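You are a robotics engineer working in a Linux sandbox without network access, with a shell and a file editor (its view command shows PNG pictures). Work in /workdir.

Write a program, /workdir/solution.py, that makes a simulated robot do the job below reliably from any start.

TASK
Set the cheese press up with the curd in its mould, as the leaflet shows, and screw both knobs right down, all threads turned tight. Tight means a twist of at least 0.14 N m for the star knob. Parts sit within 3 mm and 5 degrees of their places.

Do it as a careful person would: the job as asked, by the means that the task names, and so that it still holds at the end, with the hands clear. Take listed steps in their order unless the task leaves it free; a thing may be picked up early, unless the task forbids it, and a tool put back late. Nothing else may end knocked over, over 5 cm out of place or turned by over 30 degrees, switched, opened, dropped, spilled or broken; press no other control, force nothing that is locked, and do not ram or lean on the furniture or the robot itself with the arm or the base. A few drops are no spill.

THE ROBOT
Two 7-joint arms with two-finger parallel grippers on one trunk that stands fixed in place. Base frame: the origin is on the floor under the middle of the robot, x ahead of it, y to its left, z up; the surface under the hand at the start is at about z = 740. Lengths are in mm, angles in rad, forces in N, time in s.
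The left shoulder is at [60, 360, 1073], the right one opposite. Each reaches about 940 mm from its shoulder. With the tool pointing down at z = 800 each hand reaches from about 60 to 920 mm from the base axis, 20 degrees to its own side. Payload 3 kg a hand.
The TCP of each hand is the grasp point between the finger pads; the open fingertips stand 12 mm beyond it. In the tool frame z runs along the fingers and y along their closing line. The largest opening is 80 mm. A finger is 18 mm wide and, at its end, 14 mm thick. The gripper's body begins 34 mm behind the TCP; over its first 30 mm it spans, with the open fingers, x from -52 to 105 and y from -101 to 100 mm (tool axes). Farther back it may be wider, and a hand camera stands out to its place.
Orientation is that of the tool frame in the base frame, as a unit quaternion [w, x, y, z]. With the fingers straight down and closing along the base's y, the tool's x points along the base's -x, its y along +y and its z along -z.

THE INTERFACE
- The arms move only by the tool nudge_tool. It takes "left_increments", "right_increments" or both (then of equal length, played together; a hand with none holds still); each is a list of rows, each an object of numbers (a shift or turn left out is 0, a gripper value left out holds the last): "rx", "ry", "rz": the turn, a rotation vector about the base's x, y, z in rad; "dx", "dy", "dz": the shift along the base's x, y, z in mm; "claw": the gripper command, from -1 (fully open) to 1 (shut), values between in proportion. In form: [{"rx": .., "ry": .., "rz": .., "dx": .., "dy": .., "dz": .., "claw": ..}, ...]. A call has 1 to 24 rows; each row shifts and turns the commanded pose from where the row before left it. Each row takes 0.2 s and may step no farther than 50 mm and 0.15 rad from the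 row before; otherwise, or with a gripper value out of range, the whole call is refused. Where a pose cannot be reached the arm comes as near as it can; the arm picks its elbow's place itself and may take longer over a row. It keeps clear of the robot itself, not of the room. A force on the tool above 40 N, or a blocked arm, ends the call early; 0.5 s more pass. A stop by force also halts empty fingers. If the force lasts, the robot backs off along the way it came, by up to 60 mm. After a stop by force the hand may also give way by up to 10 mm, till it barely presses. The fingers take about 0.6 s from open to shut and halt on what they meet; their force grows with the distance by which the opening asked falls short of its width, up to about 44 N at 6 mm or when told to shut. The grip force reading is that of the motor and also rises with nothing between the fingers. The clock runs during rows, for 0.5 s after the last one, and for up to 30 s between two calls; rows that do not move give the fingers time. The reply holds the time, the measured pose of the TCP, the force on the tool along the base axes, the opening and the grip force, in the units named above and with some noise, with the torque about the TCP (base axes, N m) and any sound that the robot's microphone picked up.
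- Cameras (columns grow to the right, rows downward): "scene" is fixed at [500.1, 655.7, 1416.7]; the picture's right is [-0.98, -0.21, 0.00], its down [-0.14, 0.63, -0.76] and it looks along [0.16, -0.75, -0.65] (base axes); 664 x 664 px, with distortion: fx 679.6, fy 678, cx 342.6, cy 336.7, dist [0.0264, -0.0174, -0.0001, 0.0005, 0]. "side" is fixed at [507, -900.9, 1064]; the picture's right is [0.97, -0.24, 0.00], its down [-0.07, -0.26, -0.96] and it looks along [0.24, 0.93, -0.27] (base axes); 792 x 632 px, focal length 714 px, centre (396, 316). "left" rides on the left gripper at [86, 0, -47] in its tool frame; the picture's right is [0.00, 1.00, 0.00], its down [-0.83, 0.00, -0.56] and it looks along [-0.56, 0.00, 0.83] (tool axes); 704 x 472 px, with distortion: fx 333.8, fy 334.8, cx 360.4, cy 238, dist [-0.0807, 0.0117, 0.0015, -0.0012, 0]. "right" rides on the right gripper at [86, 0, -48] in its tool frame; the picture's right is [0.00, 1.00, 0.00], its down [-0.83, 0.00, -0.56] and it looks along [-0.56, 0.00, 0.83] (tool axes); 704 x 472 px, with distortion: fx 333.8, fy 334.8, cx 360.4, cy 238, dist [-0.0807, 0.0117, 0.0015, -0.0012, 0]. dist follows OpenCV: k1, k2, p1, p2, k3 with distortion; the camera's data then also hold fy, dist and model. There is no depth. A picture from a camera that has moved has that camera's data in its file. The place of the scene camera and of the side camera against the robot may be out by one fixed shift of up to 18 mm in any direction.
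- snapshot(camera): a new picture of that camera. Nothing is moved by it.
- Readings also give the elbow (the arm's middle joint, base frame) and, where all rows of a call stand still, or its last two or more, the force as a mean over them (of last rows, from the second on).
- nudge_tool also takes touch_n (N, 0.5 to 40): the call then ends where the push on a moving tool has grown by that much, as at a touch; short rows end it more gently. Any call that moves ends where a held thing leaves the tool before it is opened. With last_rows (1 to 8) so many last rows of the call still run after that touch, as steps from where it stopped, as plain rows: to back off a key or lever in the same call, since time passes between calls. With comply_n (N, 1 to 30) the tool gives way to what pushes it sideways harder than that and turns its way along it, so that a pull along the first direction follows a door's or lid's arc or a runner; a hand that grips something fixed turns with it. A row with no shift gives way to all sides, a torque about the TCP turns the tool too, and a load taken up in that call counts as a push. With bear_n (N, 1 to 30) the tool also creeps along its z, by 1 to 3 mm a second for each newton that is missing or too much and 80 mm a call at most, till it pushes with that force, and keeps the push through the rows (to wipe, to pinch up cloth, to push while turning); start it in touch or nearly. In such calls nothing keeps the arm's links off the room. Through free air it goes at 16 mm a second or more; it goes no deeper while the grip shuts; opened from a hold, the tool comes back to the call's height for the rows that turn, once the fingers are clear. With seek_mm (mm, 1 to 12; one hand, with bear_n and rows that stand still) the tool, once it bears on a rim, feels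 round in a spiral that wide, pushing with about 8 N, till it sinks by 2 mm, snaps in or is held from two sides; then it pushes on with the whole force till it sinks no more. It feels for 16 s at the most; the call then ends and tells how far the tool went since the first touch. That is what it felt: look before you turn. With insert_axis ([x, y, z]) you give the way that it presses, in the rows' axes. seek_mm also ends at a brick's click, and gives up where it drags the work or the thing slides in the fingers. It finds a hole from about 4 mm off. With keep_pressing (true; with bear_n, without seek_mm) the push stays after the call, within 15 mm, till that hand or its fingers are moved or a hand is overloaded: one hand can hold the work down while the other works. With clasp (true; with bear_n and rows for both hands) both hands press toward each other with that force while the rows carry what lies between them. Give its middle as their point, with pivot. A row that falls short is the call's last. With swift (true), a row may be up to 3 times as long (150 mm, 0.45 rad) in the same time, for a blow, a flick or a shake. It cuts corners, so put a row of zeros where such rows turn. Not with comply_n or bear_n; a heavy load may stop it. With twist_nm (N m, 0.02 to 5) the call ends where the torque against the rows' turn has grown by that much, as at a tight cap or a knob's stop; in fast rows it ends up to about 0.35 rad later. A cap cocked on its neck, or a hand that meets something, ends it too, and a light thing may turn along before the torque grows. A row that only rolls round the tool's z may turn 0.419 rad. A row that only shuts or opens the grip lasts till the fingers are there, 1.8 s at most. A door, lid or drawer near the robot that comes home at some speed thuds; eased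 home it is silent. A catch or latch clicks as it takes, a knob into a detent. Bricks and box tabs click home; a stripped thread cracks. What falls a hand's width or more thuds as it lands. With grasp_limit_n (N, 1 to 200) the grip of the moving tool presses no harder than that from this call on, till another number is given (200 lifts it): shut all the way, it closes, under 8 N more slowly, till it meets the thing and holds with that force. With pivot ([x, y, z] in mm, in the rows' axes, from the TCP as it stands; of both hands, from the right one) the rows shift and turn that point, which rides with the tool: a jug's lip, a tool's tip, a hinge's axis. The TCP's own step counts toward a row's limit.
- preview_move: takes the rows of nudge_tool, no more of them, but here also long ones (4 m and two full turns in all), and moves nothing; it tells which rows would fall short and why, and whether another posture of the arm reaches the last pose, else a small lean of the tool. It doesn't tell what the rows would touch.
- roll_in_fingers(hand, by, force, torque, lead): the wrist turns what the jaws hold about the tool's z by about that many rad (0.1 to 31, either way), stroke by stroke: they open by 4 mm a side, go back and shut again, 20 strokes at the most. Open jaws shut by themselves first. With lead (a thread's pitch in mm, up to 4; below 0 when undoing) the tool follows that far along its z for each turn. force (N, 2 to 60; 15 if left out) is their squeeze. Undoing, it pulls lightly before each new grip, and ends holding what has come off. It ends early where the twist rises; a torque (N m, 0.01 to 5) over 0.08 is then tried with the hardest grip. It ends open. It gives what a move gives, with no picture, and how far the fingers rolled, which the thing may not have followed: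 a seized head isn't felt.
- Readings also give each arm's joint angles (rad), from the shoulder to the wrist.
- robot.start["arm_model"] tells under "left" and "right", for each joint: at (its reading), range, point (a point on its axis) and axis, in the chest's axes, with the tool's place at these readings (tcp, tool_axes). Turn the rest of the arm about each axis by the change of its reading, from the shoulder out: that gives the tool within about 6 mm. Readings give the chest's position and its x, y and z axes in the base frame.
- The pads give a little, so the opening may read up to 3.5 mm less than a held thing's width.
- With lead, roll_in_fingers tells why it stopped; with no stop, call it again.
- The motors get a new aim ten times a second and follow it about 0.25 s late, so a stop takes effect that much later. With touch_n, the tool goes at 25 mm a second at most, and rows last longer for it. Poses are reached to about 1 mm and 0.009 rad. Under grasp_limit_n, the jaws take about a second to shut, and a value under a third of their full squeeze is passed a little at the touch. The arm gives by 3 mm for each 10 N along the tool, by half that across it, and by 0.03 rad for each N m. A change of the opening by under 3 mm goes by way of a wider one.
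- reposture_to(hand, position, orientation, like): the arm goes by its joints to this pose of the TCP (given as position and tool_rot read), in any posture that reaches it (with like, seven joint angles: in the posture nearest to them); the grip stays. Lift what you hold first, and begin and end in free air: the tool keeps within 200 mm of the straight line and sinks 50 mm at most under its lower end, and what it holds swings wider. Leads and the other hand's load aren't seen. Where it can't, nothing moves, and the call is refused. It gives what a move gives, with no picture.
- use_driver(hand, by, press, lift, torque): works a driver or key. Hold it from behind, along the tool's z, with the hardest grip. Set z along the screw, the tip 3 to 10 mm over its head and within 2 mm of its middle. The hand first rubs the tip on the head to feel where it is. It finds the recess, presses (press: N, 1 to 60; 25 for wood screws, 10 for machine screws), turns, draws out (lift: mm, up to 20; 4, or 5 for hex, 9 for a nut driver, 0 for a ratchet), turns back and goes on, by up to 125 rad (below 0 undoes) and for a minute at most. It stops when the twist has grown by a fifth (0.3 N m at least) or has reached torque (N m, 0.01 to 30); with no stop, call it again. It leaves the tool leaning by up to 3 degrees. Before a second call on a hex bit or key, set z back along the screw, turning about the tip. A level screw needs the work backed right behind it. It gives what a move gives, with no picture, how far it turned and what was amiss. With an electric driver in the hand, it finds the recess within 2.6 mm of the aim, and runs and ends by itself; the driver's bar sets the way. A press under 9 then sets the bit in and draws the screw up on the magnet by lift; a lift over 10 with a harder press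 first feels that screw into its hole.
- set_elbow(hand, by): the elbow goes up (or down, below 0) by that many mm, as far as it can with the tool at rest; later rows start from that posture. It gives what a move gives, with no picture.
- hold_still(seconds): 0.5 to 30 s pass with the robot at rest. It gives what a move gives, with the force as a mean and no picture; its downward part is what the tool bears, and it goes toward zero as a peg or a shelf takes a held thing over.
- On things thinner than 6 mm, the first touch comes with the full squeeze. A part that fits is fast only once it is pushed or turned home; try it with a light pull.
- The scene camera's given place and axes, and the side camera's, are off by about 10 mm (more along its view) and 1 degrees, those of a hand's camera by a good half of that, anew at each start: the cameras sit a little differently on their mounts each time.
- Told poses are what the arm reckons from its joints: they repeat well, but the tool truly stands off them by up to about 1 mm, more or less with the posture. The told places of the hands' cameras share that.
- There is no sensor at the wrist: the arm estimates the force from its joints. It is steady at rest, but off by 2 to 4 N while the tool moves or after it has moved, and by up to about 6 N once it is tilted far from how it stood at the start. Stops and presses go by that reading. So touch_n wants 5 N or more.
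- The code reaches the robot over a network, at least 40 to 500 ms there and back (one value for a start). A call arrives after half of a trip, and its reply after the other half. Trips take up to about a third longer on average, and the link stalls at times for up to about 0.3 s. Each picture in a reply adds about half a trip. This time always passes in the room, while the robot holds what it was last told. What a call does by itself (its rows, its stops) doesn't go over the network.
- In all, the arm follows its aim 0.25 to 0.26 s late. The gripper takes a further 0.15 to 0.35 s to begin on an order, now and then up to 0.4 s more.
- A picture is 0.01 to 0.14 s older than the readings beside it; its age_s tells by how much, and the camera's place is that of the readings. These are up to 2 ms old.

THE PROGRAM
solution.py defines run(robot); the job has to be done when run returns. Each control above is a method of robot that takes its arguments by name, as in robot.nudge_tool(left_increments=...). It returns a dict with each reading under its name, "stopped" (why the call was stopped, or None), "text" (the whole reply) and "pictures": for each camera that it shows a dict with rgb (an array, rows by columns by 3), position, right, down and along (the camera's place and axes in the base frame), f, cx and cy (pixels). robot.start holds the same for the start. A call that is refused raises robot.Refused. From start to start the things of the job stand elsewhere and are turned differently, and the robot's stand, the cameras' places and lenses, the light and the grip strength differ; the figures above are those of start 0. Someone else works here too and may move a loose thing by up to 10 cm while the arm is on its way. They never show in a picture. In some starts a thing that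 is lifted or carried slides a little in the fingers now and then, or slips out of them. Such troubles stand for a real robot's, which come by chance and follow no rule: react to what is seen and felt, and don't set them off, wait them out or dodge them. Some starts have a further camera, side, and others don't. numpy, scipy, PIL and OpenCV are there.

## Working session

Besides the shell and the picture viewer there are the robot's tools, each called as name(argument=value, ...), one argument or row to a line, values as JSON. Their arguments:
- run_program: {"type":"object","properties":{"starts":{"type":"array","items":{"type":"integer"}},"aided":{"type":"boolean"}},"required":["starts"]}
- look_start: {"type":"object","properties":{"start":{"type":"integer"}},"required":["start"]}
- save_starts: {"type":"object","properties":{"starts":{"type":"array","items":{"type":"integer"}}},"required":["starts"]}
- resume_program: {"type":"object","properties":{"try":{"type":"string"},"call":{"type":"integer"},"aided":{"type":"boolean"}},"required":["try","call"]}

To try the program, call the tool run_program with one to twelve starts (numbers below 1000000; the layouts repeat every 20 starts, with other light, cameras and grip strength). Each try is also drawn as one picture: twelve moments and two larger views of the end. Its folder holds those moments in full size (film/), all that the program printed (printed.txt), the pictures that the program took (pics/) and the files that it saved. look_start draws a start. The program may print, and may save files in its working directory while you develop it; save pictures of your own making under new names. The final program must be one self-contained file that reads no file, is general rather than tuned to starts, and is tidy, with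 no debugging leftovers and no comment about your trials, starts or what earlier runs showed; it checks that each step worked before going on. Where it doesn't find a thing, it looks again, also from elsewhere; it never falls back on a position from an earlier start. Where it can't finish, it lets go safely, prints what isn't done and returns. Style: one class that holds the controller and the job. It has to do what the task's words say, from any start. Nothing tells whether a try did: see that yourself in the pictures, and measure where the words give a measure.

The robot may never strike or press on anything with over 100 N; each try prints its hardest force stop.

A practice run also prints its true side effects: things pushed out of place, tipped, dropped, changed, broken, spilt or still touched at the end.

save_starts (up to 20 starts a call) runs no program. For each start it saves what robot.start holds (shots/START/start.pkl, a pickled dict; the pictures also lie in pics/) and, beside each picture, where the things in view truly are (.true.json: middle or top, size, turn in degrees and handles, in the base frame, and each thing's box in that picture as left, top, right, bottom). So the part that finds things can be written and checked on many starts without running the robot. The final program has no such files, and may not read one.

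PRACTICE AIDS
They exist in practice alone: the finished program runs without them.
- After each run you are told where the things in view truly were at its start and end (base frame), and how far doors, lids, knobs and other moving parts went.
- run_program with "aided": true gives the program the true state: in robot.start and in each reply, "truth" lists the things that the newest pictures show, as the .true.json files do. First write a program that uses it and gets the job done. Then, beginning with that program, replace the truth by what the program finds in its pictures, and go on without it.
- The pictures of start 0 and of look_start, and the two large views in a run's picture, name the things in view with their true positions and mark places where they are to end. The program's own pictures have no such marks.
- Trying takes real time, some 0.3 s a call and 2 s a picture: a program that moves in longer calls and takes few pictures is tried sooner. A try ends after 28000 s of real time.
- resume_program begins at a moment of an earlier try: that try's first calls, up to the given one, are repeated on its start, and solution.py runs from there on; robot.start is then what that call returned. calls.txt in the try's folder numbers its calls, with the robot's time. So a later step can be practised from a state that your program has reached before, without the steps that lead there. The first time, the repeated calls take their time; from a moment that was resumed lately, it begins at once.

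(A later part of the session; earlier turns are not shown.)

```bash
cd /workdir && cat src/d_detect.py
```

```text
# ---------------------------------------------------------------- finding things on the table

TABLE, BOARD = 740.0, 7.7
AREA = (520.0, 1040.0, -700.0, 660.0)
CELL = 1.6
PARTS = {"tray": 1, "mould": 1, "curd": 1, "follower": 1, "pusher": 1, "oak bar": 1, "spring": 2, "red bar": 1,
         "collar": 2, "knob": 2}
BOARDS = ("square board", "peg board")
GROUNDS = ("base", *BOARDS)
BARS = ("oak bar", "red bar")
FLAT = ("tray", *BARS)
ROUND = ("mould", "curd", "follower", "pusher", "spring", "collar")
FAINT = ("base", "mould", "curd", "pusher", "spring")
EITHER_WAY_UP = ("mould", "curd", "pusher", "spring", "collar")

# Against the bare table: log brightness, log red over green, log green over blue; then how far brightness strays.
COLOURS = {
    "base": (-0.29, -0.29, -0.40, 0.35), "tray": (0.15, -0.25, -0.34, 0.7), "mould": (0.45, -0.21, -0.33, 0.4),
    "curd": (0.41, -0.17, -0.11, 0.25), "follower": (0.07, -0.63, -0.68, 0.4), "pusher": (-0.03, 0.05, 0.01, 0.3),
    "oak bar": (-0.2, 0.06, 0.04, 0.3), "spring": (-0.25, -0.63, 0.0, 0.5), "red bar": (-0.35, 0.62, -0.27, 0.4),
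    "collar": (-0.2, 0.01, 0.62, 0.6), "knob": (-0.65, -0.26, -0.38, 0.45), "square board": (0.19, -0.11, -0.12, 0.25),
    "peg board": (0.19, -0.11, -0.12, 0.25), "leaflet": (0.35, -0.21, -0.33, 0.4), "table": (0.0, 0.0, 0.0, 0.35),
}


def stance(kind, pose):
    """The pose, shifted so that the part's middle is over the origin and its lowest point is level with it."""
    shape = SHAPES[kind]
    return shift(*-carry(pose, shape.height / 2 * Z)[:2], -carry(pose, shape.skin)[:, 2].min()) @ pose


def rest(level, turns=1, span=math.pi, pose=shift(), basin=0):
    """A way to lie: with its clearest outline at that level, and tried at so many headings.
    A part comes to lie so if it is let go tipped by less than the basin, in degrees, from that pose."""
    return Record(level=level, pose=pose, basin=basin * DEG, tip=angle_between(pose[:3, 2], Z),
                  headings=(np.arange(turns) - turns // 2) * span / turns)


def fallen(kind, tip, level, turns, span=math.pi, basin=8):
    return rest(level, turns, span, stance(kind, turn(tip * DEG * (X if kind in BARS else Y))), basin)


# The first way is the right one; parts that have slipped from the fingers may lie in the others.
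RESTS = {
    "base": [rest(22, 60)], "tray": [rest(16, 24, 2 * math.pi, basin=55)],
    "oak bar": [rest(18, 60, basin=40), fallen("oak bar", 90, 40, 60)],
    "red bar": [rest(12, 60, basin=40), fallen("red bar", 90, 24, 60)],
    "mould": [rest(64, basin=32), fallen("mould", 90, 38, 18)],
    "curd": [rest(46, basin=32), fallen("curd", 90, 32, 18)],
    "follower": [rest(7, basin=72), fallen("follower", 137, 22, 24, 2 * math.pi)],
    "pusher": [rest(35, basin=32), fallen("pusher", 90, 25, 18)],
    "spring": [rest(28, basin=20), fallen("spring", 90, 9, 15)],
    "collar": [rest(9, basin=45), fallen("collar", 90, 13, 12)],
    "knob": [rest(18, 4, math.pi / 3, basin=28), fallen("knob", 45, 16, 18, 2 * math.pi, 15),
             fallen("knob", 90, 28, 18, 2 * math.pi, 16), fallen("knob", 180, 11, 4, math.pi / 3)],
    "square board": [rest(8, 30, math.pi / 2)], "peg board": [rest(8, 60)],
    "leaflet": [rest(2, 21, 0.5, shift(z=2) @ turn(-57 * DEG * Y))],
}


def log_colour(image):
    logs = np.log(np.maximum(cv2.transform(image, np.linalg.inv(OPPONENT)), 0) + 6)
    return cv2.transform(logs, np.array([[1 / 3, 1 / 3, 1 / 3], [1, -1, 0], [0, 1, -1]]))


def likeness(colour, kind):
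    """From 0 to 1, how much these colours, taken against the table's, are those of the kind."""
    *mean, stray = COLOURS[kind]
    spread = 0.055 + 0.16 * math.hypot(*mean[1:])
    return np.exp(-0.5 * (((colour - np.float32(mean)) / np.float32([stray, spread, spread])) ** 2).sum(-1))


def fingers_in(view):
    """The fingers and their pose in the camera's frame."""
    return fingers(view.opening), inverse(view.camera) @ view.tool


def beside_fingers(view):
    """A mask of the pixels that the fingers leave free."""
    mask = np.ones(view.image.shape[:2], np.uint8)
    shape, pose = fingers_in(view)
    for low, high in shape.boxes:
        corners = project(view, carry(pose, list(itertools.product(*zip(low - 1.5, high + 1.5)))))
        cv2.fillConvexPoly(mask, cv2.convexHull(corners.astype(np.int32)), 0)
    return mask


def from_above(view, height):
    """The picture redrawn on a level plane, with the weight that each cell of it deserves."""
    x, y = np.meshgrid(*[np.arange(low + 1.5 * CELL, high, 4 * CELL) for low, high in (AREA[:2], AREA[2:])])
    points = carry(inverse(view.camera), np.stack([x, y, height + 0 * x], -1))
    weight = (points[..., 2] > 0.5 * np.abs(points[..., :2]).max(-1)) * (300 / np.linalg.norm(points, axis=-1)) ** 4
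    pixels, weight = (cv2.resize(a.astype(np.float32), None, fx=4, fy=4) for a in (project(view, points), weight))
    free = cv2.remap(beside_fingers(view), pixels, None, cv2.INTER_NEAREST)
    return sample(view, pixels), np.minimum(weight, 2) * cv2.erode(free, np.ones((3, 3), np.uint8))


def table_colour(views):
    """The colour of the bare table in these pictures: the middle one of their wood colours."""
    colours = np.vstack([log_colour(image)[weight > 0.2] for image, weight in (from_above(view, TABLE) for view in views)])
    return np.median(colours[(colours[:, 1] > 0.12) & (colours[:, 2] > 0.15)], 0)


def plan_view(views, kind, height):
    """What the views agree on in a level plane: the direction of its edges, and where it has the kind's colour."""
    edges, colour, total = 0.0, 0.0, 0.02
    for view in views:
        image, weight = from_above(view, height)
        dx, dy = (cv2.Sobel(image, cv2.CV_32F, k, 1 - k) / (8 * (image[..., :1] + 30)) for k in (1, 0))
        xx, yy, xy = (dx * dx).sum(-1), (dy * dy).sum(-1), (dx * dy).sum(-1)
        edges = edges + np.stack([xx - yy, 2 * xy]) * weight / (xx + yy + 0.03 ** 2)
        colour = colour + likeness(log_colour(image) - view.table, kind) * weight
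        total = total + weight
    return Record(edges=edges / total, colour=colour / total)


def stencil(points, values, half):
    grid = np.zeros((2 * half + 1, 2 * half + 1), np.float32)
    cells = np.clip(np.rint(points[:, :2] / CELL).astype(int) + half, 0, 2 * half)
    np.add.at(grid, (cells[:, 1], cells[:, 0]), values / len(points))
    return grid


def guesses(kind, way, views, ground, count=8):
    """The poses at which the outline and the colour of a shape that lies that way best meet the plan view."""
    shape, pose, plan = SHAPES[kind], way.pose, plan_view(views, kind, ground + way.level)
    eye = carry(inverse(pose), 1e4 * Z)
    edges = edges_from(shape, eye)
    edges = edges[~hidden(shape, edges[:, :3], eye)]
    points, tangents, face = carry(pose, edges[:, :3]), edges[:, 3:] @ pose[:3, :3].T, carry(pose, shape.skin[::3])
    near = (np.abs(points[:, 2] - way.level) < 7) & (np.abs(tangents[:, 2]) < 0.9)
    points, tangents, face = points[near], tangents[near], face[np.abs(face[:, 2] - way.level - 19) < 21]
    reach, scores = np.linalg.norm(np.vstack([points, face])[:, :2], axis=1).max(), []
    half, plain = int(reach / CELL) + 7, kind in PARTS and way.tip > 0  # A plain outline must also stand out.

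    def meeting(image, weights):
        return cv2.filter2D(image, -1, weights, borderType=cv2.BORDER_CONSTANT)

    for angle in way.headings:
        border, inside = carry(turn(angle * Z), points), stencil(carry(turn(angle * Z), face), 1.0, half)
        double = 2 * (np.arctan2(tangents[:, 0], -tangents[:, 1]) + angle)
        outline = sum(meeting(channel, stencil(border, values, half) - plain * values.mean() * inside)
                      for channel, values in zip(plan.edges, (np.cos(double), np.sin(double))))
        filling = meeting(plan.colour, inside - 0.7 * plain * stencil(circle(reach + 8, 0), 1.0, half))
        scores.append(np.maximum(outline, 0) * np.maximum(filling, 0))
    best, found = np.max(scores, 0), []
    for _ in range(count):
        row, column = np.unravel_index(best.argmax(), best.shape)
        angle = way.headings[np.argmax([score[row, column] for score in scores])]
        place = shift(AREA[0] + CELL * column, AREA[2] + CELL * row, ground)
        found.append((float(best[row, column]), place @ turn(angle * Z) @ pose))
        cv2.circle(best, (int(column), int(row)), int(min(shape.radius, 25) / CELL) + 2, 0, -1)
    return found


def thing_sight(view, shape, pose, others=(), first=0):
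    """A shape in a view, behind the fingers and other things; six parameters from the first on move it."""
    back = inverse(view.camera)
    blockers = [fingers_in(view)] + [(SHAPES[other.kind], back @ other.pose) for other in others]
    return Record(view=view, shape=shape, blockers=blockers, depends=range(first, first + 6),
                  pose=lambda change: back @ nudged(pose, change[first:first + 6]))


def showing(views, kind, pose):
    """The views that show this thing best."""
    def distance(view):
        middle = carry(inverse(view.camera) @ pose, SHAPES[kind].height / 2 * Z)
        inside = middle[2] > 20 and in_picture(view, project(view, middle), -SHAPES[kind].radius / 2)
        return np.linalg.norm(middle) if inside else math.inf
    ranked = sorted(views, key=distance)
    return [view for view in ranked[:5] if distance(view) < min(650, 1.7 * distance(ranked[0]) + 150)]


def colour_share(sights, kind):
    """How much the visible surface of the sighted thing has the colour of its kind."""
    shares = []
    for sight in sights:
        pose, shape = sight.pose(np.zeros(6)), sight.shape
        skin = shape.skin[::len(shape.skin) // 300]
        points = carry(pose, skin[~hidden(shape, skin, inverse(pose)[:3, 3])])
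        pixels = project(sight.view, points)
        keep = in_picture(sight.view, pixels) & (points[:, 2] > 20)
        for other, where in sight.blockers:
            keep &= ~hidden(other, carry(inverse(where), points), inverse(where)[:3, 3], 0.4)
        if keep.any():
            shares.append(likeness(log_colour(sample(sight.view, pixels[None, keep]))[0] - sight.view.table, kind))
    return float(np.concatenate(shares).mean()) if shares else 0.0


def ground_under(points, others):
    """The height of the table, a board or the base's plate at these points."""
    heights = np.full(len(points), TABLE)
    for other in others:
        if other.kind in GROUNDS:
            (_, high), = SHAPES[other.kind].boxes
            inside = (np.abs(carry(inverse(other.pose), points)[:, :2]) < high[:2]).all(1)
            heights[inside] = np.maximum(heights[inside], TABLE + high[2])
    return heights


def resting(kind, way, pose, others, sway):
    """How a thing that lies that way, with its outline about where the pose has it, rests on the ground.
    Over an edge it tips as if its weight were shifted by sway."""
    seen = carry(pose @ inverse(way.pose), way.level * Z)
    level = turn(heading(pose @ inverse(way.pose)) * Z)
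    skin = carry(level @ way.pose, SHAPES[kind].skin[::3])
    skin, lean = skin[skin[:, 2] < skin[:, 2].min() + 8], np.eye(4)
    lowest, slope = skin[:, 2].min(), 0 if way.tip else 0.55
    for _ in range(2):
        foot = seen - way.level * lean[:3, 2]
        needed = ground_under(skin + foot, others) - skin[:, 2] + lowest
        plane = linprog([1, *sway], -np.c_[np.ones(len(skin)), skin[:, :2]], -needed,
                        bounds=[(None, None), (-slope, slope), (-slope, slope)]).x
        lean = turn_between(Z, [-plane[1], -plane[2], 1])
    return shift(*(seen - way.level * lean[:3, 2])[:2], plane[0]) @ lean @ level @ way.pose


def way_of(kind, pose):
    return min(RESTS[kind], key=lambda way: abs(way.pose[2, 2] - pose[2, 2]))


def leans(way, pose):
    return (pose @ inverse(way.pose))[2, 2] < 0.9995


def tray_heading(views, pose):
    """The tray's pose, turned about its axis to where its spout and its pins show best."""
    turned = [pose @ turn(angle * DEG * Z) for angle in range(-27, 28, 3)]
    fits = [fit([thing_sight(view, TRAY_MARKS, one) for view in views], [0.3, 0.3, 0.2, 0, 0, 0.03]) for one in turned]
    best = np.argmax([share for _, share in fits])
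    return turned[best] @ turn(fits[best][0][5] * Z)


def settle(kind, pose, views, others=(), slack=3.0):
    """Fits a thing to the views: resting on the ground or, where that shows clearly better, leaning freely."""
    shape, views, way, seeds = SHAPES[kind], showing(views, kind, pose), way_of(kind, pose), []
    for x, y in ((0, 0), (2, 2), (-2, 2), (-2, -2), (2, -2)) if kind in PARTS else ():
        seed = resting(kind, way, shift(-x, -y) @ pose, others, (3 * x, 3 * y))
        if all(np.abs(difference(seed, other)[2:] * (0.5, 30, 30, 0)).max() > 1 for other in seeds):
            seeds.append(seed)
    if not seeds or pose[2, 3] > seeds[0][2, 3] + 10 or leans(way, pose):
        seeds.append(pose)
    if kind == "knob" and 0 < way.tip < 3:  # On its rim it rolls like a wheel.
        seeds = [seed @ turn(angle * DEG * Z) for seed in seeds[::max(1, len(seeds) - 1)] for angle in (0, 30, 15, 45)]
    spin = 0.0 if kind in ROUND and pose[2, 2] > 0.7 else min(0.15, 2 * slack / shape.radius)
    blockers, tried = [other for other in others if other.kind == "base" or other.pose[2, 3] > TABLE + DECK], []

    def attempt(seed, rise, lean, tries, handicap):
        sights = [thing_sight(view, shape, seed, blockers) for view in views]
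        change, share = fit_widely(sights, np.array([slack, slack, rise, lean, lean, spin]), tries, 0.62)
        share *= abs(angle_between(nudged(seed, change)[:3, 2], Z) - way.tip) < max(way.basin + 0.1, 0.4)
        tried.append((share - handicap, share, nudged(seed, change)))

    for seed in seeds:
        attempt(seed, *((1.2, 0.03) if leans(way, seed) and kind in PARTS else (0.7, 0.003)), 2, 0.01 * min(len(tried), 3))
    if kind in PARTS and not way.tip and 0.3 < max(entry[1] for entry in tried) < 0.6:
        attempt(max(tried, key=lambda entry: entry[0])[2], 4, min(0.15, 9 / shape.radius), 3, 0.1)
    _, share, pose = max(tried, key=lambda entry: entry[0])
    if kind == "tray":
        pose, share = fit_standing(views, kind, tray_heading(views, pose), blockers, [1, 1, 0.5, 0.005, 0.005, 0.01], 1)
    colour = colour_share([thing_sight(view, shape, pose, blockers) for view in views], kind)
    return Record(kind=kind, pose=pose, share=share, colour=colour, score=share * math.sqrt(colour))


def sure(thing):
    return thing.share > 0.42 and thing.colour > (0.03 if thing.share > 0.6 else 0.1)


def overlap(thing, other):
    """Whether two things would stand in the same place."""
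    middle = carry(inverse(other.pose) @ thing.pose, SHAPES[thing.kind].height / 2 * Z)
    if other.kind == "leaflet":
        return abs(middle[1]) < SHAPES["leaflet"].radius and middle[2] < 14
    if other.kind in BARS and middle[2] > SHAPES[other.kind].height + 2.5:
        return False
    reach = np.clip(max(SHAPES[thing.kind].radius, SHAPES[other.kind].radius), 14, 20 if thing.kind in PARTS else 150)
    return np.linalg.norm(middle - SHAPES[other.kind].height / 2 * Z) < reach and (thing.kind in PARTS) == (other.kind in PARTS)


def distinct(things, others):
    """The things that stand neither where an earlier one does, nor where one of the others does."""
    kept = []
    for thing in things:
        if not any(overlap(thing, other) for other in [*kept, *others]):
            kept.append(thing)
    return kept


def touches(point, things):
    """Whether the point lies close to the surface of one of these things."""
    return any(np.linalg.norm(SHAPES[thing.kind].skin[::3] - carry(inverse(thing.pose), point), axis=1).min() < 10
               for thing in things)


def detect(kind, views, count, others, way=0, grounds=(0, BOARD)):
    """So many of the likeliest things of a kind that lie that way in the views, best first, apart from the others."""
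    found = []
    for ground in grounds if kind in PARTS else (0,):
        found += [guess for guess in guesses(kind, RESTS[kind][way], views, TABLE + ground)
                  if ground < DECK or touches(np.r_[guess[1][:2, 3], TABLE + ground], others)]
    things = []
    for likelihood, pose in sorted(found, key=lambda guess: -guess[0]):
        clear = [thing for thing in things if thing.share > 0.55 and thing.colour > 0.15 and kind not in BOARDS]
        if len(clear) >= count or len(things) >= 8 or likelihood < (0.02 if way else 0.04):
            break
        if not any(overlap(Record(kind=kind, pose=pose), other) for other in [*clear, *others]):
            things.append(settle(kind, pose, views, others))
    return distinct(sorted(things, key=lambda thing: -thing.score), others)[:count]


def detect_boards(views):
    """The two boards. They look much alike, so each is tried at both places."""
    pairs = itertools.product(*(detect(kind, views, 2, []) for kind in BOARDS))
    return max((distinct(pair, []) for pair in pairs), key=lambda pair: sum(board.share for board in pair), default=[])


def propped(guess, views, others):
    """A flat part at about the place of a guess, with one side propped up on something."""
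    kind, views, level = guess.kind, showing(views, guess.kind, guess.pose), turn(heading(guess.pose) * Z)
    x, y, _ = carry(guess.pose, SHAPES[kind].height / 2 * Z)
    foot = shift(x, y, ground_under(np.array([[x, y, TABLE]]), others)[0])
    if kind == "tray":
        leans = [turn(tip * DEG * side[:3, 0]) for tip in (15, 30, 45) for side in FULL_CIRCLE[::4]]
    else:
        leans = [turn(tip * DEG * level[:3, 1]) for tip in range(-32, 33, 4)]

    def best(poses, spread):
        return max((fit_standing(views[:3], kind, pose, [], spread, 2, 0) for pose in poses), key=lambda entry: entry[1])[0]

    pose = best([foot @ stance(kind, lean @ level) for lean in leans], [5, 5, 4, 0.1, 0.1, 0.05])
    if kind == "tray":
        pose = best(pose @ FULL_CIRCLE[::2], [1.5, 1.5, 1.5, 0.02, 0.02, 0.1])
    return settle(kind, pose, views, others)


def detect_anyhow(kind, views, others):
    """The likeliest things of a kind, best first, whichever way they lie: on the table, a board or the press."""
    tops = [other.pose[2, 3] + SHAPES[other.kind].height - TABLE for other in others if other.kind in BARS]
    grounds = (0, BOARD, DECK, *[top for top in tops if top > 2 * DECK])
    found = [thing for way in range(len(RESTS[kind])) for thing in detect(kind, views, 2, others, way, grounds)]
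    for guess in list(found) if kind in FLAT else ():
        if all(thing.share < 0.58 for thing in found) and (thing := propped(guess, views, others)).share > 0.55:
            found.append(thing)
    return distinct(sorted(found, key=lambda thing: 0.02 * bool(way_of(kind, thing.pose).tip) - thing.share - sure(thing)), [])


def confirm(guess, views, others):
    """The thing that views from nearby show best at about the place of a guess."""
    found = [settle(guess.kind, guess.pose, views, others), *detect_anyhow(guess.kind, views, others)]
    return max((thing for thing in found if np.linalg.norm((thing.pose - guess.pose)[:2, 3]) < 60), key=lambda thing: thing.share)


def face_pins(base, views):
    """Turns the base round if its pins show better at the other side."""
    pins = model([circle(2.9, z, x, y, 1.0) for x, y in BASE_PINS for z in (DECK, DECK + 7)],
                 [(x, y, 0, 2.9, DECK, DECK + 8) for x, y in BASE_PINS])
    base.pose = max((base.pose, base.pose @ turn(math.pi * Z)), key=lambda pose: fit(
        [thing_sight(view, pins, pose) for view in showing(views, "base", pose)], [0.5, 0.5, 0.5, 0, 0, 0])[1])


def adjust(views, mounts, things):
    """Fits the cameras' mounts and the things' poses together to all views, and gives the mounts."""
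    first = {hand: 6 * k for k, hand in enumerate(mounts)}
    sights = [pad_sight(view, mounts[view.hand], first[view.hand]) for view in views]
    for place, thing in zip(itertools.count(6 * len(mounts), 6), things):
        for view in showing(views, thing.kind, thing.pose):
            def pose(change, view=view, thing=thing, place=place):
                camera = view.tool @ nudged(mounts[view.hand], change[first[view.hand]:][:6])
                return inverse(camera) @ nudged(thing.pose, change[place:place + 6])
            sights.append(Record(view=view, shape=SHAPES[thing.kind], blockers=[fingers_in(view)], pose=pose,
                                 depends=np.r_[first[view.hand] + np.arange(6), place + np.arange(6)]))
    spreads = [[1, 1, 1, 0.008, 0.008, 0.008]] * len(mounts)
    spreads += [[2, 2, 0.7, 0.002, 0.002, 0 if thing.kind in ROUND else 0.01] for thing in things]
    changes = fit(sights, np.ravel(spreads))[0].reshape(-1, 6)
    for thing, change in zip(things, changes[len(mounts):]):
        thing.pose = nudged(thing.pose, change)
    return {hand: nudged(mounts[hand], change) for hand, change in zip(mounts, changes)}


def clasped(kind, grip):
    """A part's pose in the tool's frame as the shut pads square it: a frame between the pads, and the part in that."""
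    pads = carry(inverse(grip), 5 * Z)
    middle = np.array([pads[0] * (kind in BARS), 0, pads[2]])
    frame, axis = shift(*carry(grip, middle)), unit(grip[:3, 2] * (1, 0, 1))
    frame[:3, :3] = np.c_[np.cross(Y, axis), Y, axis]
    frame[1, 3] = math.copysign(50.5, frame[1, 3]) if kind == "tray" else 0
    spin = heading(inverse(frame) @ grip)
    if kind in BARS:
        spin = math.pi * round(spin / math.pi)
    return frame, turn(spin * Z) @ shift(*-middle)


def fit_held(view, kind, grip):
    """A held part's pose in the tool's frame and how well it shows there: as it was, unless it has clearly slid."""
    shape = COIL if kind == "spring" else SHAPES[kind]
    squash = np.diag([1, min(1, (view.opening - 0.5) / 54.2) if kind == "curd" else 1, 1, 1])
    spin = {"tray": 0.03, "knob": 0.1, "spring": 0.5}.get(kind, 0.0 if kind in ROUND else 0.006)
    spread = np.array([1.0, 0.4, 1.0, 0.03 if kind == "tray" else 0.008, 0.025, spin])

    def attempt(grip, wider, tries):
        frame, local = clasped(kind, grip)
        seen = inverse(view.camera) @ view.tool @ frame
        sight = Record(view=view, shape=shape, blockers=[fingers_in(view)], depends=range(6),
                       pose=lambda change: seen @ nudged(np.eye(4), change) @ squash @ local)
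        change, share = fit_widely([sight], spread * (wider, 1, wider, 1, wider, 1), tries, 1.0, 7 + 2 * wider)
        return frame @ nudged(np.eye(4), change) @ local, share

    def best(wider, tries):
        grips = [grip @ turn(k * math.pi / 3 * Z) for k in range(6 if kind == "spring" else 1)]
        found = max((attempt(one, wider, tries // len(grips) + 1) for one in grips), key=lambda entry: entry[1])
        if kind == "tray":
            found = inverse(view.tool) @ tray_heading([view], view.tool @ found[0]), found[1]
        return attempt(found[0], 1, 1) if kind == "tray" or wider > 1 else found

    steady, slid = best(1, 1), best(5, 30)
    upward = max(0, (view.tool @ (slid[0] - steady[0]))[2, 3])
    found, share = slid if slid[1] > steady[1] + 0.05 + 0.02 * upward else steady
    return found @ turn(-heading(inverse(grip) @ found) * (kind in ROUND) * Z), share


def fit_standing(views, kind, pose, others, spread, tries=3, enough=0.5):
    """A thing's pose near the given one, behind the others and what the hand held, and how well it shows there."""
    sights = [thing_sight(view, SHAPES[kind], pose, [*others, *view.load]) for view in views]
    change, share = fit_widely(sights, np.array(spread, float), tries, enough, 12 if tries > 1 else 0)
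    return nudged(pose, change), share


def in_sight(views, thing, others):
    """Whether enough of a thing's edges would show in these views to fit it."""
    sights = [thing_sight(view, SHAPES[thing.kind], thing.pose, [*others, *view.load]) for view in views]
    traced = linearise(sights, np.zeros(6), 5)
    return traced is not None and len(traced.places) >= 20


def fit_rod_tops(views, base, rods):
    """The base's pose, shifted so that the tops of these rods are just where the views show them."""
    sights = []
    for view, x in itertools.product(views, rods):
        sights.append(thing_sight(view, SHAPES["rod top"], base, view.load))
        sights[-1].pose = lambda change, pose=sights[-1].pose, x=x: pose(change) @ shift(x)
    change, share = fit(sights, [0.7, 0.7, 0.5, 0, 0, 0.003 * (len(rods) - 1)])
    return nudged(base, change), share
```

```bash
cd /workdir && cat src/a_geom.py src/b_models.py
```

```text
"""Assembles the cheese press as its leaflet shows and screws both knobs down.

Every thing is known by a small solid model. Models are fitted to the edges in the hand
cameras' pictures, both where they lie and while they are held; grips and paths are chosen
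against the same models. Lengths are in mm, angles in rad, poses are 4 x 4 matrices.
"""
import collections
import contextlib
import itertools
import math
from types import SimpleNamespace as Record

import cv2
import numpy as np
from numpy.linalg import inv as inverse
from scipy.optimize import linprog
from scipy.spatial.transform import Rotation

# ---------------------------------------------------------------- geometry

X, Y, Z = np.eye(3)
DEG = math.pi / 180


def unit(v):
    return v / np.maximum(np.linalg.norm(v, axis=-1, keepdims=True), 1e-9)


def wrap(angle):
    return (angle + math.pi) % (2 * math.pi) - math.pi


def shift(x=0.0, y=0.0, z=0.0):
    pose = np.eye(4)
    pose[:3, 3] = x, y, z
    return pose


def turn(vector):
    pose = np.eye(4)
    pose[:3, :3] = cv2.Rodrigues(np.array(vector, float))[0]
    return pose


def turn_between(a, b):
    """The shortest turn that takes direction a to direction b."""
    axis = np.cross(a, b)
    return turn(unit(axis) * math.atan2(np.linalg.norm(axis), np.dot(a, b)))


def turn_vector(pose):
    return Rotation.from_matrix(pose[:3, :3]).as_rotvec()


def angle_between(a, b):
    return math.atan2(np.linalg.norm(np.cross(a, b)), np.dot(a, b))


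def carry(pose, points):
    return np.asarray(points, float) @ pose[:3, :3].T + pose[:3, 3]


def nudged(pose, change):
    """The pose shifted by change[:3] and turned about its own origin by change[3:6]."""
    moved = turn(change[3:6]) @ pose
    moved[:3, 3] = pose[:3, 3] + change[:3]
    return moved


def difference(start, end):
    """The change for which nudged(start, change) is end."""
    return np.r_[end[:3, 3] - start[:3, 3], turn_vector(end @ inverse(start))]


def heading(pose):
    return math.atan2(pose[1, 0], pose[0, 0])


FULL_CIRCLE = np.array([turn(angle * DEG * Z) for angle in range(0, 360, 10)])


# ---------------------------------------------------------------- solid models

def circle(radius, z, x=0.0, y=0.0, gap=2.0):
    """Points and tangents along a level circle."""
    angles = np.linspace(0, 2 * math.pi, max(10, int(2 * math.pi * radius / gap)), endpoint=False)
    cos, sin = np.cos(angles), np.sin(angles)
    return np.c_[x + radius * cos, y + radius * sin, z + 0 * cos, -sin, cos, 0 * cos]


def line(a, b, gap=2.0):
    """Points and tangents along a straight edge."""
    a, b = np.array(a, float), np.array(b, float)
    count = max(2, int(np.linalg.norm(b - a) / gap))
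    share = (np.arange(count)[:, None] + 0.5) / count
    return np.c_[a + share * (b - a), np.tile(unit(b - a), (count, 1))]


def rectangle(half_x, half_y, z, gap):
    corners = [(half_x, half_y, z), (-half_x, half_y, z), (-half_x, -half_y, z), (half_x, -half_y, z)]
    return np.vstack([line(corners[k - 1], corners[k], gap) for k in range(4)])


def block_edges(half_x, half_y, low, high, gap):
    posts = [line((x, y, low), (x, y, high), gap) for x in (-half_x, half_x) for y in (-half_y, half_y)]
    return np.vstack([rectangle(half_x, half_y, low, gap), rectangle(half_x, half_y, high, gap)] + posts)


def steps(low, high, gap):
    return np.linspace(low, high, max(2, math.ceil(abs(high - low) / gap) + 1))


def box_skin(low, high, gap):
    """Points all over the faces of a box."""
    spans = [steps(a, b, gap) for a, b in zip(low, high)]
    faces = [np.meshgrid(*[span[[0, -1]] if k == axis else span for k, span in enumerate(spans)]) for axis in range(3)]
    return np.vstack([np.stack(face, -1).reshape(-1, 3) for face in faces])


def tube_skin(x, y, bore, outer, low, high, gap):
    """Points all over the ends and the outer wall of a tube."""
    rings = [(r, z) for r in steps(bore, outer, gap) for z in (low, high)] + [(outer, z) for z in steps(low, high, gap)]
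    return np.vstack([circle(r, z, x, y, gap)[:, :3] for r, z in rings])


def model(edges, tubes=(), boxes=(), walls=(), wire=None, **facts):
    """tubes: x, y, bore radius, outer radius, low z, high z. boxes: low corner, high corner.
    walls: x, y, radius, low z, high z of the round walls whose outline shows against the ground.
    wire: points and tangents along the middle of a spring's wire."""
    skin = [tube_skin(*tube, 1.5) for tube in tubes] + [box_skin(*box, 1.8) for box in boxes]
    return Record(edges=np.vstack(edges), tubes=np.array(tubes, float).reshape(-1, 6), walls=list(walls), wire=wire,
                  boxes=np.array(boxes, float).reshape(-1, 2, 3), skin=np.vstack(skin or [np.zeros((0, 3))]), **facts)


def star(radius, z):
    angles = np.linspace(0, 2 * math.pi, 60, endpoint=False)
    reach = radius + 1.45 * np.cos(6 * angles)
    points = np.c_[reach * np.cos(angles), reach * np.sin(angles), z + 0 * angles]
    return np.c_[points, unit(np.roll(points, -1, 0) - np.roll(points, 1, 0))]


def coil(radius, heights):
    """A spring's wire, by its heights after 0, 1, 6 and 7 turns."""
    turns = np.linspace(0, 7, 182)
    points = np.c_[radius * np.cos(2 * math.pi * turns), radius * np.sin(2 * math.pi * turns),
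                   np.interp(turns, (0, 1, 6, 7), heights)]
    return model([np.zeros((0, 6))], wire=np.c_[points, unit(np.gradient(points, axis=0))])


def six_around(radius):
    return [(radius * math.cos(k * math.pi / 3), radius * math.sin(k * math.pi / 3)) for k in range(6)]


def beside_spout(edges):
    return edges[(edges[:, 1] > 0) | (np.abs(edges[:, 0]) > 12)]


def bar_model(half_x, half_y, height):
    return model([block_edges(half_x, half_y, 0, height, 4.0)]
                 + [circle(4.9, z, x, gap=1.3) for x in RODS for z in (0, height)],
                 boxes=[((-half_x, -half_y, 0), (half_x, half_y, height))], height=height, radius=100.0)


def board_model(half_x, half_y, pegs=()):
    """The pegs are too faint to tell which way round a board lies, so they count at both sides."""
    return model([rectangle(half_x, half_y, 7.7, 8.0)], [(k * x, k * y, 0, 3.6, 8, 20) for x, y in pegs for k in (-1, 1)],
                 [((-half_x, -half_y, 0), (half_x, half_y, 7.7))], height=8.0, radius=175.0)


WIRE = 1.55
RODS, ROD_TOP, DECK = (-80.0, 80.0), 205.5, 22.5
BASE_PINS = [(-15, -55), (15, -55), (-39.7, 39.7), (39.7, 39.7)]
SPOUT = [line((x, -53, 10), (x, -72, 10)) for x in (-11, -8, 8, 11)] + [line((-10.5, -74, 3), (10.5, -74, 3))]
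TRAY_TUBES = [(0, 0, 48.9, 52, 0, 17.1), (0, 0, 0, 52, 0, 3)] + [(x, y, 0, r, 0, z) for x, y in six_around(35.5)
                                                                 for r, z in ((2.7, 8), (1.4, 9.5))]
TRAY_MARKS = model(SPOUT + [circle(2.7, z, x, y, 1.5) for x, y in six_around(35.5) for z in (3, 8)], TRAY_TUBES,
                   walls=[(x, y, 2.7, 3, 8) for x, y in six_around(35.5)])
COIL = coil(6.3, (1.55, 3.75, 26.25, 28.45))

# Each origin is the middle of the underside. The tray's spout and the base's close pins lie along -y.
SHAPES = {
    "base": model(
        [rectangle(109.8, 67.2, 22.2, 6.0)] + [circle(2.9, DECK, x, y) for x, y in BASE_PINS]
        + [circle(r, z, x) for x in RODS for r, z in ((3.0, 205.3), (3.9, 179.7), (7.8, 25.2))],
        [(x, 0, 0, r, DECK, z) for x in RODS for r, z in ((3.9, 203.8), (3.0, 205.3), (7.8, 25.2))]
        + [(x, y, 0, 2.9, DECK, 30.5) for x, y in BASE_PINS], [((-109.8, -67.2, 0), (109.8, 67.2, 22.2))],
        [(x, 0, 3.9, low, high) for x in RODS for low, high in ((30, 179), (181, 203))],
        height=DECK, radius=130.0),
    "rod top": model([circle(3.0, 205.3, gap=0.8), circle(3.9, 203.8, gap=0.8), circle(3.9, 179.7, gap=1.0)],
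                     [(0, 0, 0, 3.9, 150, 203.8), (0, 0, 0, 3.0, 150, 205.3)],
                     walls=[(0, 0, 3.9, 181, 203), (0, 0, 3.9, 160, 179)], height=ROD_TOP, radius=4.0),
    "tray": model(
        [beside_spout(circle(r, z, gap=gap)) for r, z, gap in ((52, 17.1, 3), (48.9, 17.1, 3), (52, 0, 6), (48.9, 3, 8))]
        + SPOUT + [circle(2.7, 8, x, y)[::2] for x, y in six_around(35.5)], TRAY_TUBES,
        [((-11, -74, 0), (11, -50, 3)), ((-11, -72, 0), (-8, -50, 10)), ((8, -72, 0), (11, -50, 10))],
        [(0, 0, 52, 0, 17)], height=17.1, radius=75.0),
    "mould": model([circle(r, z) for r in (32, 29.3) for z in (0, 64)], [(0, 0, 29.3, 32, 0, 64)],
                   walls=[(0, 0, 32, 0, 64)], height=64.0, radius=32.0),
    "curd": model([circle(24, 48), circle(27.1, 45), circle(27.1, 2.8)],
                  [(0, 0, 0, 27.1, 2.8, 45), (0, 0, 0, 24, 0, 48)], walls=[(0, 0, 27.1, 3, 45)], height=48.0, radius=27.0),
    "follower": model([circle(28, 7.4), circle(28, 1), circle(6.7, 27.6), circle(7.9, 26), circle(7.9, 7.4)],
                      [(0, 0, 0, 28, 0.9, 7.4), (0, 0, 0, 7.9, 0, 26), (0, 0, 0, 6.7, 0, 27.6)],
                      walls=[(0, 0, 28, 1, 7.4), (0, 0, 7.9, 8, 26)], height=27.6, radius=28.0),
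    "pusher": model([circle(r, z, gap=1.5) for r, z in ((17.8, 35), (8.5, 34.3), (17.8, 0), (8.5, 0.7))],
                    [(0, 0, 8.5, 17.8, 0.7, 34.3), (0, 0, 9.3, 17.8, 0, 35)], walls=[(0, 0, 17.8, 0, 35)],
                    height=35.0, radius=18.0),
    "oak bar": bar_model(97.7, 20.0, 17.7),
    "spring": model([circle(r, z, gap=1.3) for r, z in ((7.8, 28), (4.8, 28), (7.8, 2), (4.8, 2))],
                    [(0, 0, 4.8, 7.8, 2, 28)], walls=[(0, 0, 7.8, 2, 28)], height=30.0, radius=8.0),
    "red bar": bar_model(95.9, 11.9, 11.7),
    "collar": model([circle(r, z, gap=1.0) for r, low in ((11, 0), (5.5, 0), (4.5, 1.1)) for z in (low, 9 - low)],
                    [(0, 0, 4.5, 11, 1.1, 7.9), (0, 0, 5.5, 11, 0, 9)], walls=[(0, 0, 11, 0, 9)],
                    height=9.0, radius=11.0),
    "knob": model([star(15, 18.8), star(16.5, 17.2), star(16.5, 7.2)]
                  + [circle(r, z, gap=1.3) for r, z in ((7.55, 18.8), (4.25, 18), (8.7, 0))],
                  [(0, 0, 5.2, 15, 7.2, 18.4), (0, 0, 4.25, 8.7, 0, 18)]
                  + [(x, y, 0, 5, 7.2, 17.2) for x, y in six_around(12.9)],
                  walls=[(0, 0, 8.7, 0, 7)], height=18.8, radius=18.0),
    "square board": board_model(124.8, 124.8),
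    "peg board": board_model(114.9, 129.8, [(-80, -30), (-25, -30)]),
    "leaflet": model([line((0, -218, 0), (0, 218, 0), 8.0)] + [line((0, y, 0), (200, y, 0), 8.0) for y in (-218, 218)],
                     boxes=[((0, -218, -3), (320, 218, 0))], height=0.0, radius=220.0),
}


def pad_marks(opening):
    """The edges of the dark finger pads, in the tool's frame."""
    marks = [((8.75, 9.2, -4.5), (8.75, 9.2, 7.5)), ((7.75, 8.26, -5.66), (-7.75, 8.26, -5.66)),
             ((-8.75, 1, -5.66), (-8.75, 7.5, -5.66)), ((6.34, 1, 11.24), (6.34, 8.5, 11.24)),
             ((-8.75, -0.13, -4.5), (-8.75, -0.13, 0))]
    return model([line(*[(x, side * (opening / 2 + y), z) for x, y, z in mark], gap=1.0)
                  for side in (-1, 1) for mark in marks])


def fingers(opening):
    """The two fingers as boxes in the tool's frame."""
    boxes = []
    for side, (half, inner, outer, back, front) in itertools.product((-1, 1), (
            (8.8, 0, 14, -5.7, 9.5), (6.8, 0, 14, 9.5, 12.2), (9.5, 8, 21, -14, -5.7), (10.5, 13, 27, -34, -14))):
        near, far = sorted((side * (opening / 2 + inner), side * (opening / 2 + outer)))
        boxes.append(((-half, near, back), (half, far, front)))
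    return Record(tubes=np.zeros((0, 6)), boxes=np.array(boxes), wire=None)
```

```bash
cd /workdir && cat src/c_vision.py
```

```text
# ---------------------------------------------------------------- fitting models to pictures

CAMERA_MOUNT = shift(86, 0, -47.5) @ turn(-0.5973 * Y) @ turn(math.pi / 2 * Z)
OPPONENT = np.array([[1 / 3, 1 / 3, 1 / 3], [0.9, -0.9, 0.0], [0.35, 0.35, -0.7]], np.float32)


def make_view(hand, picture, position, opening):
    """A picture in brightness and two colour channels, with the pose of the tool that took it."""
    axes = np.array([picture["right"], picture["down"], picture["along"]], float).T
    tool = shift(*position)
    tool[:3, :3] = Rotation.from_matrix(axes @ CAMERA_MOUNT[:3, :3].T).as_matrix()
    image = cv2.transform(np.asarray(picture["rgb"], np.float32), OPPONENT)
    image[..., 1:] = cv2.GaussianBlur(image[..., 1:], (0, 0), 0.7)
    return Record(hand=hand, tool=tool, opening=opening, image=image, camera=tool @ CAMERA_MOUNT, load=[],
                  focus=np.array([picture["f"], picture.get("fy", picture["f"])]),
                  centre=np.array([picture["cx"], picture["cy"]]),
                  dist=np.array(picture.get("dist", np.zeros(5)), float))


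def project(view, points):
    """Pixels of points given in the camera's frame."""
    depth = np.maximum(points[..., 2], 1.0)
    x, y = np.clip(points[..., 0] / depth, -2, 2), np.clip(points[..., 1] / depth, -2, 2)
    k1, k2, p1, p2, k3 = view.dist
    r2 = x * x + y * y
    radial = 1 + r2 * (k1 + r2 * (k2 + r2 * k3))
    return np.stack([x * radial + 2 * p1 * x * y + p2 * (r2 + 2 * x * x),
                     y * radial + 2 * p2 * x * y + p1 * (r2 + 2 * y * y)], -1) * view.focus + view.centre


def in_picture(view, pixels, margin=4):
    rows, columns = view.image.shape[:2]
    return ((pixels[..., 0] > margin) & (pixels[..., 0] < columns - 1 - margin)
            & (pixels[..., 1] > margin) & (pixels[..., 1] < rows - 1 - margin))


def sample(view, pixels):
    return cv2.remap(view.image, pixels.astype(np.float32), None, cv2.INTER_LINEAR, borderMode=cv2.BORDER_REPLICATE)


def hidden(shape, points, eye, grown=-0.15):
    """Which points the shape hides from the eye; all three are in the shape's frame."""
    ray = eye - points
    length = np.linalg.norm(ray, axis=1)
    ray = ray / length[:, None]
    ray[np.abs(ray) < 1e-9] = 1e-9
    blocked = np.zeros(len(points), bool)
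    for low, high in shape.boxes:
        a, b = (low - grown - points) / ray, (high + grown - points) / ray
        blocked |= np.minimum(np.maximum(a, b).min(1), length) > np.maximum(np.minimum(a, b).max(1), 0) + 0.2
    flat = np.maximum((ray[:, :2] ** 2).sum(1), 1e-12)
    for x, y, bore, outer, low, high in shape.tubes:
        offset = points[:, :2] - (x, y)
        middle = -(offset * ray[:, :2]).sum(1) / flat
        miss = (offset ** 2).sum(1) - middle ** 2 * flat
        half = np.sqrt(np.maximum((outer + grown) ** 2 - miss, 0) / flat)
        a, b = (low - grown - points[:, 2]) / ray[:, 2], (high + grown - points[:, 2]) / ray[:, 2]
        enter = np.maximum(np.maximum(np.minimum(a, b), middle - half), 0)
        leave = np.minimum(np.minimum(np.maximum(a, b), middle + half), length)
        inside = leave - enter
        if bore > 0:
            half = np.sqrt(np.maximum((bore - grown) ** 2 - miss, 0) / flat)
            inside -= np.maximum(np.minimum(leave, middle + half) - np.maximum(enter, middle - half), 0)
        blocked |= inside > 0.2
    if shape.wire is not None:
        middles = shape.wire[:, :3]
        ahead = ray @ middles.T - (ray * points).sum(1, keepdims=True)
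        apart = (points ** 2).sum(1, keepdims=True) - 2 * points @ middles.T + (middles ** 2).sum(1)
        blocked |= ((ahead > 0) & (apart - ahead ** 2 < (WIRE + grown) ** 2)).any(1)
    return blocked


def edges_from(shape, eye):
    """The shape's sharp edges and the outlines of its round walls, as they stand for this eye."""
    found = [shape.edges]
    if shape.wire is not None:
        across = WIRE * unit(np.cross(shape.wire[:, 3:], eye - shape.wire[:, :3]))
        found += [shape.wire + np.c_[side * across, 0 * across] for side in (-1, 1)]
    for x, y, radius, low, high in shape.walls:
        bearing = math.atan2(eye[1] - y, eye[0] - x)
        spread = math.acos(min(1.0, radius / max(math.hypot(eye[0] - x, eye[1] - y), 1e-6)))
        for angle in (bearing - spread, bearing + spread) if spread > 0.3 else ():
            foot = (x + radius * math.cos(angle), y + radius * math.sin(angle))
            found.append(line((*foot, low), (*foot, high), max(1.0, (high - low) / 20)))
    return np.vstack(found)


def trace(view, shape, pose, blockers, reach):
    """Looks across each visible edge of the shape for edges in the picture, up to reach pixels off.
    pose is the shape's, and blockers are (shape, pose) pairs, all in the camera's frame."""
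    eye = inverse(pose)[:3, 3]
    edges = edges_from(shape, eye)
    edges = edges[~hidden(shape, edges[:, :3], eye)]
    points = carry(pose, edges[:, :3])
    pixels = project(view, points)
    along = project(view, points + 0.1 * edges[:, 3:] @ pose[:3, :3].T) - pixels
    scale = np.linalg.norm(along, axis=1) * points[:, 2] / (0.1 * view.focus[0])
    keep = in_picture(view, pixels) & (points[:, 2] > 20) & (scale > 0.3)
    for other, where in blockers:
        back = inverse(where)
        keep &= ~hidden(other, carry(back, points), back[:3, 3], 0.4)
    if keep.sum() < 6:
        return None
    pixels, along = pixels[keep], unit(along[keep])
    normals = along[:, ::-1] * (1, -1)
    offsets = np.arange(-reach - 1, reach + 1.01, 0.5)
    grid = pixels[:, None] + offsets[:, None] * normals[:, None]
    profile = sum(sample(view, grid + side * along[:, None]) for side in (-0.9, 0.0, 0.9)) / 3
    slope = np.linalg.norm(profile[:, 3:] - profile[:, :-3], axis=2) / 1.5
    contrast = slope / (0.5 * (profile[:, 3:, 0] + profile[:, :-3, 0]) + 30)
    left, middle, right = slope[:, :-2], slope[:, 1:-1], slope[:, 2:]
    nearby = cv2.dilate(slope, np.ones((1, 11), np.uint8))[:, 1:-1]
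    strength = contrast[:, 1:-1] ** 2
    strength = strength / (strength + 0.03 ** 2) * ((middle > left) & (middle >= right) & (middle > 0.35 * nearby))
    places = offsets[2:-3] + 0.25 + 0.25 * (right - left) / np.maximum(2 * middle - left - right, 1e-6)
    best = np.argsort(-strength, axis=1)[:, :6]
    return Record(points=edges[keep, :3], pixels=pixels, normals=normals, reach=reach,
                  places=np.take_along_axis(places, best, 1), strength=np.take_along_axis(strength, best, 1))


def linearise(sights, change, reach):
    """Traces every sight, and gives how far each edge point moves across its edge for each parameter."""
    traces = []
    for sight in sights:
        pose = sight.pose(change)
        found = trace(sight.view, sight.shape, pose, sight.blockers, reach)
        if found is None:
            continue
        found.rates = np.zeros((len(found.points), len(change)))
        for k in sight.depends:
            moved = carry(sight.pose(change + 1e-4 * np.eye(len(change))[k]), found.points)
            found.rates[:, k] = ((project(sight.view, moved) - found.pixels) * found.normals).sum(1) / 1e-4
        traces.append(found)
    if not traces:
        return None
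    joined = {key: np.vstack([getattr(t, key) for t in traces]) for key in ("rates", "places", "strength")}
    weights = np.concatenate([np.full(len(t.points), min(1.0, 40 / len(t.points))) for t in traces])
    return Record(weights=weights, **joined)


def agreement(traced, step, width):
    """For each edge point and picture edge near it, how well they meet after a step of the parameters."""
    misses = (traced.rates @ step)[:, None] - traced.places
    return misses, traced.strength * np.exp(-0.5 * (misses / width) ** 2)


def search(sights, change, spread, reach):
    """A random search for the parameters that lay most edge points on picture edges."""
    draws = np.random.default_rng(0).standard_normal((5, 700, len(change)))
    for scale, width in ((1.0, 1.6), (0.4, 1.2)):
        traced = linearise(sights, change, reach)
        if traced is None:
            break
        offsets = np.arange(-reach, reach + 0.01, 0.5)
        table = (traced.strength[:, :, None] * np.exp(-0.5 * ((offsets - traced.places[:, :, None]) / width) ** 2))
        table = np.pad(table.max(1) - 0.5 * table.max(1).mean(1, keepdims=True), ((0, 0), (1, 1)))
        seeds, rows = np.zeros((1, len(change))), np.arange(len(table))
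        for draw, narrowing in zip(draws, (0.7, 0.35, 0.2, 0.1, 0.05)):
            steps = np.vstack([seeds, np.resize(seeds, draw.shape) + draw * spread * scale * narrowing])
            cells = np.clip(np.rint(2 * (steps @ traced.rates.T + reach) + 1), 0, table.shape[1] - 1).astype(int)
            score = table[rows, cells].mean(1) - 0.004 * (((change + steps) / spread) ** 2).sum(1)
            seeds = steps[np.argsort(-score)[:max(1, int(60 * narrowing))]]
        change = change + seeds[0]
    return change


def fit(sights, spread, reach=0, change=None):
    """Fits parameters, each known to about its spread, so that the models' edges meet the pictures'.
    Gives them and the share of the visible edge points that then lie on an edge."""
    spread = np.maximum(np.array(spread, float), 1e-6)
    change = np.zeros(len(spread)) if change is None else change
    if reach:
        change = search(sights, change, spread, reach)
    for widths in ((2.0, 1.5, 1.2, 1.0), (1.0, 0.8, 0.7, 0.6), (0.6, 0.6, 0.6)):
        traced = linearise(sights, change, 5)
        if traced is None:
            return change, 0.0
        step = np.zeros(len(spread))
        for width in widths:
            misses, meets = agreement(traced, step, width)
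            shares = meets / (meets.sum(1, keepdims=True) + 0.15) * (traced.weights / (0.6 * width) ** 2)[:, None]
            normal = traced.rates.T @ (traced.rates * shares.sum(1, keepdims=True)) + np.diag(spread ** -2.0)
            step -= np.linalg.solve(normal, traced.rates.T @ (shares * misses).sum(1) + (change + step) / spread ** 2)
        change = change + step
    return change, float(agreement(traced, step, 0.8)[1].max(1).sum() / (len(traced.places) + 3))


def fit_widely(sights, spread, tries, enough, reach=12):
    """Fits from several starting points, until one gives a good enough share. Gives the best."""
    seeds = np.random.default_rng(1).uniform(-1.8, 1.8, (tries, len(spread))) * spread
    best = None
    for seed in seeds * np.minimum(1, np.arange(tries) / 4)[:, None]:
        found = fit(sights, spread, reach, seed)
        if best is None or found[1] > best[1] + 0.02:
            best = found
        if best[1] >= enough:
            break
    return best


def pad_sight(view, mount, first=0):
    """The finger pads in a view; six parameters from the first on move the camera on its mount."""
    return Record(view=view, shape=pad_marks(view.opening), blockers=[], depends=range(first, first + 6),
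                  pose=lambda change: inverse(nudged(mount, change[first:first + 6])))


def mount_from_pads(views):
    """How a camera sits on its hand, by where it sees the finger pads."""
    sights, found = [pad_sight(view, CAMERA_MOUNT) for view in views], []
    for size, tries in ((5, 60), (9, 300), (15, 1200)):
        spread = np.array([size, 0.7 * size, size, 0.007, 0.007, 0.007])
        found.append(fit(sights, spread, 0, fit_widely(sights[::2], spread, tries, 0.85, 16)[0]))
        if found[-1][1] > 0.8:
            break
    return nudged(CAMERA_MOUNT, max(found, key=lambda entry: entry[1])[0])
```

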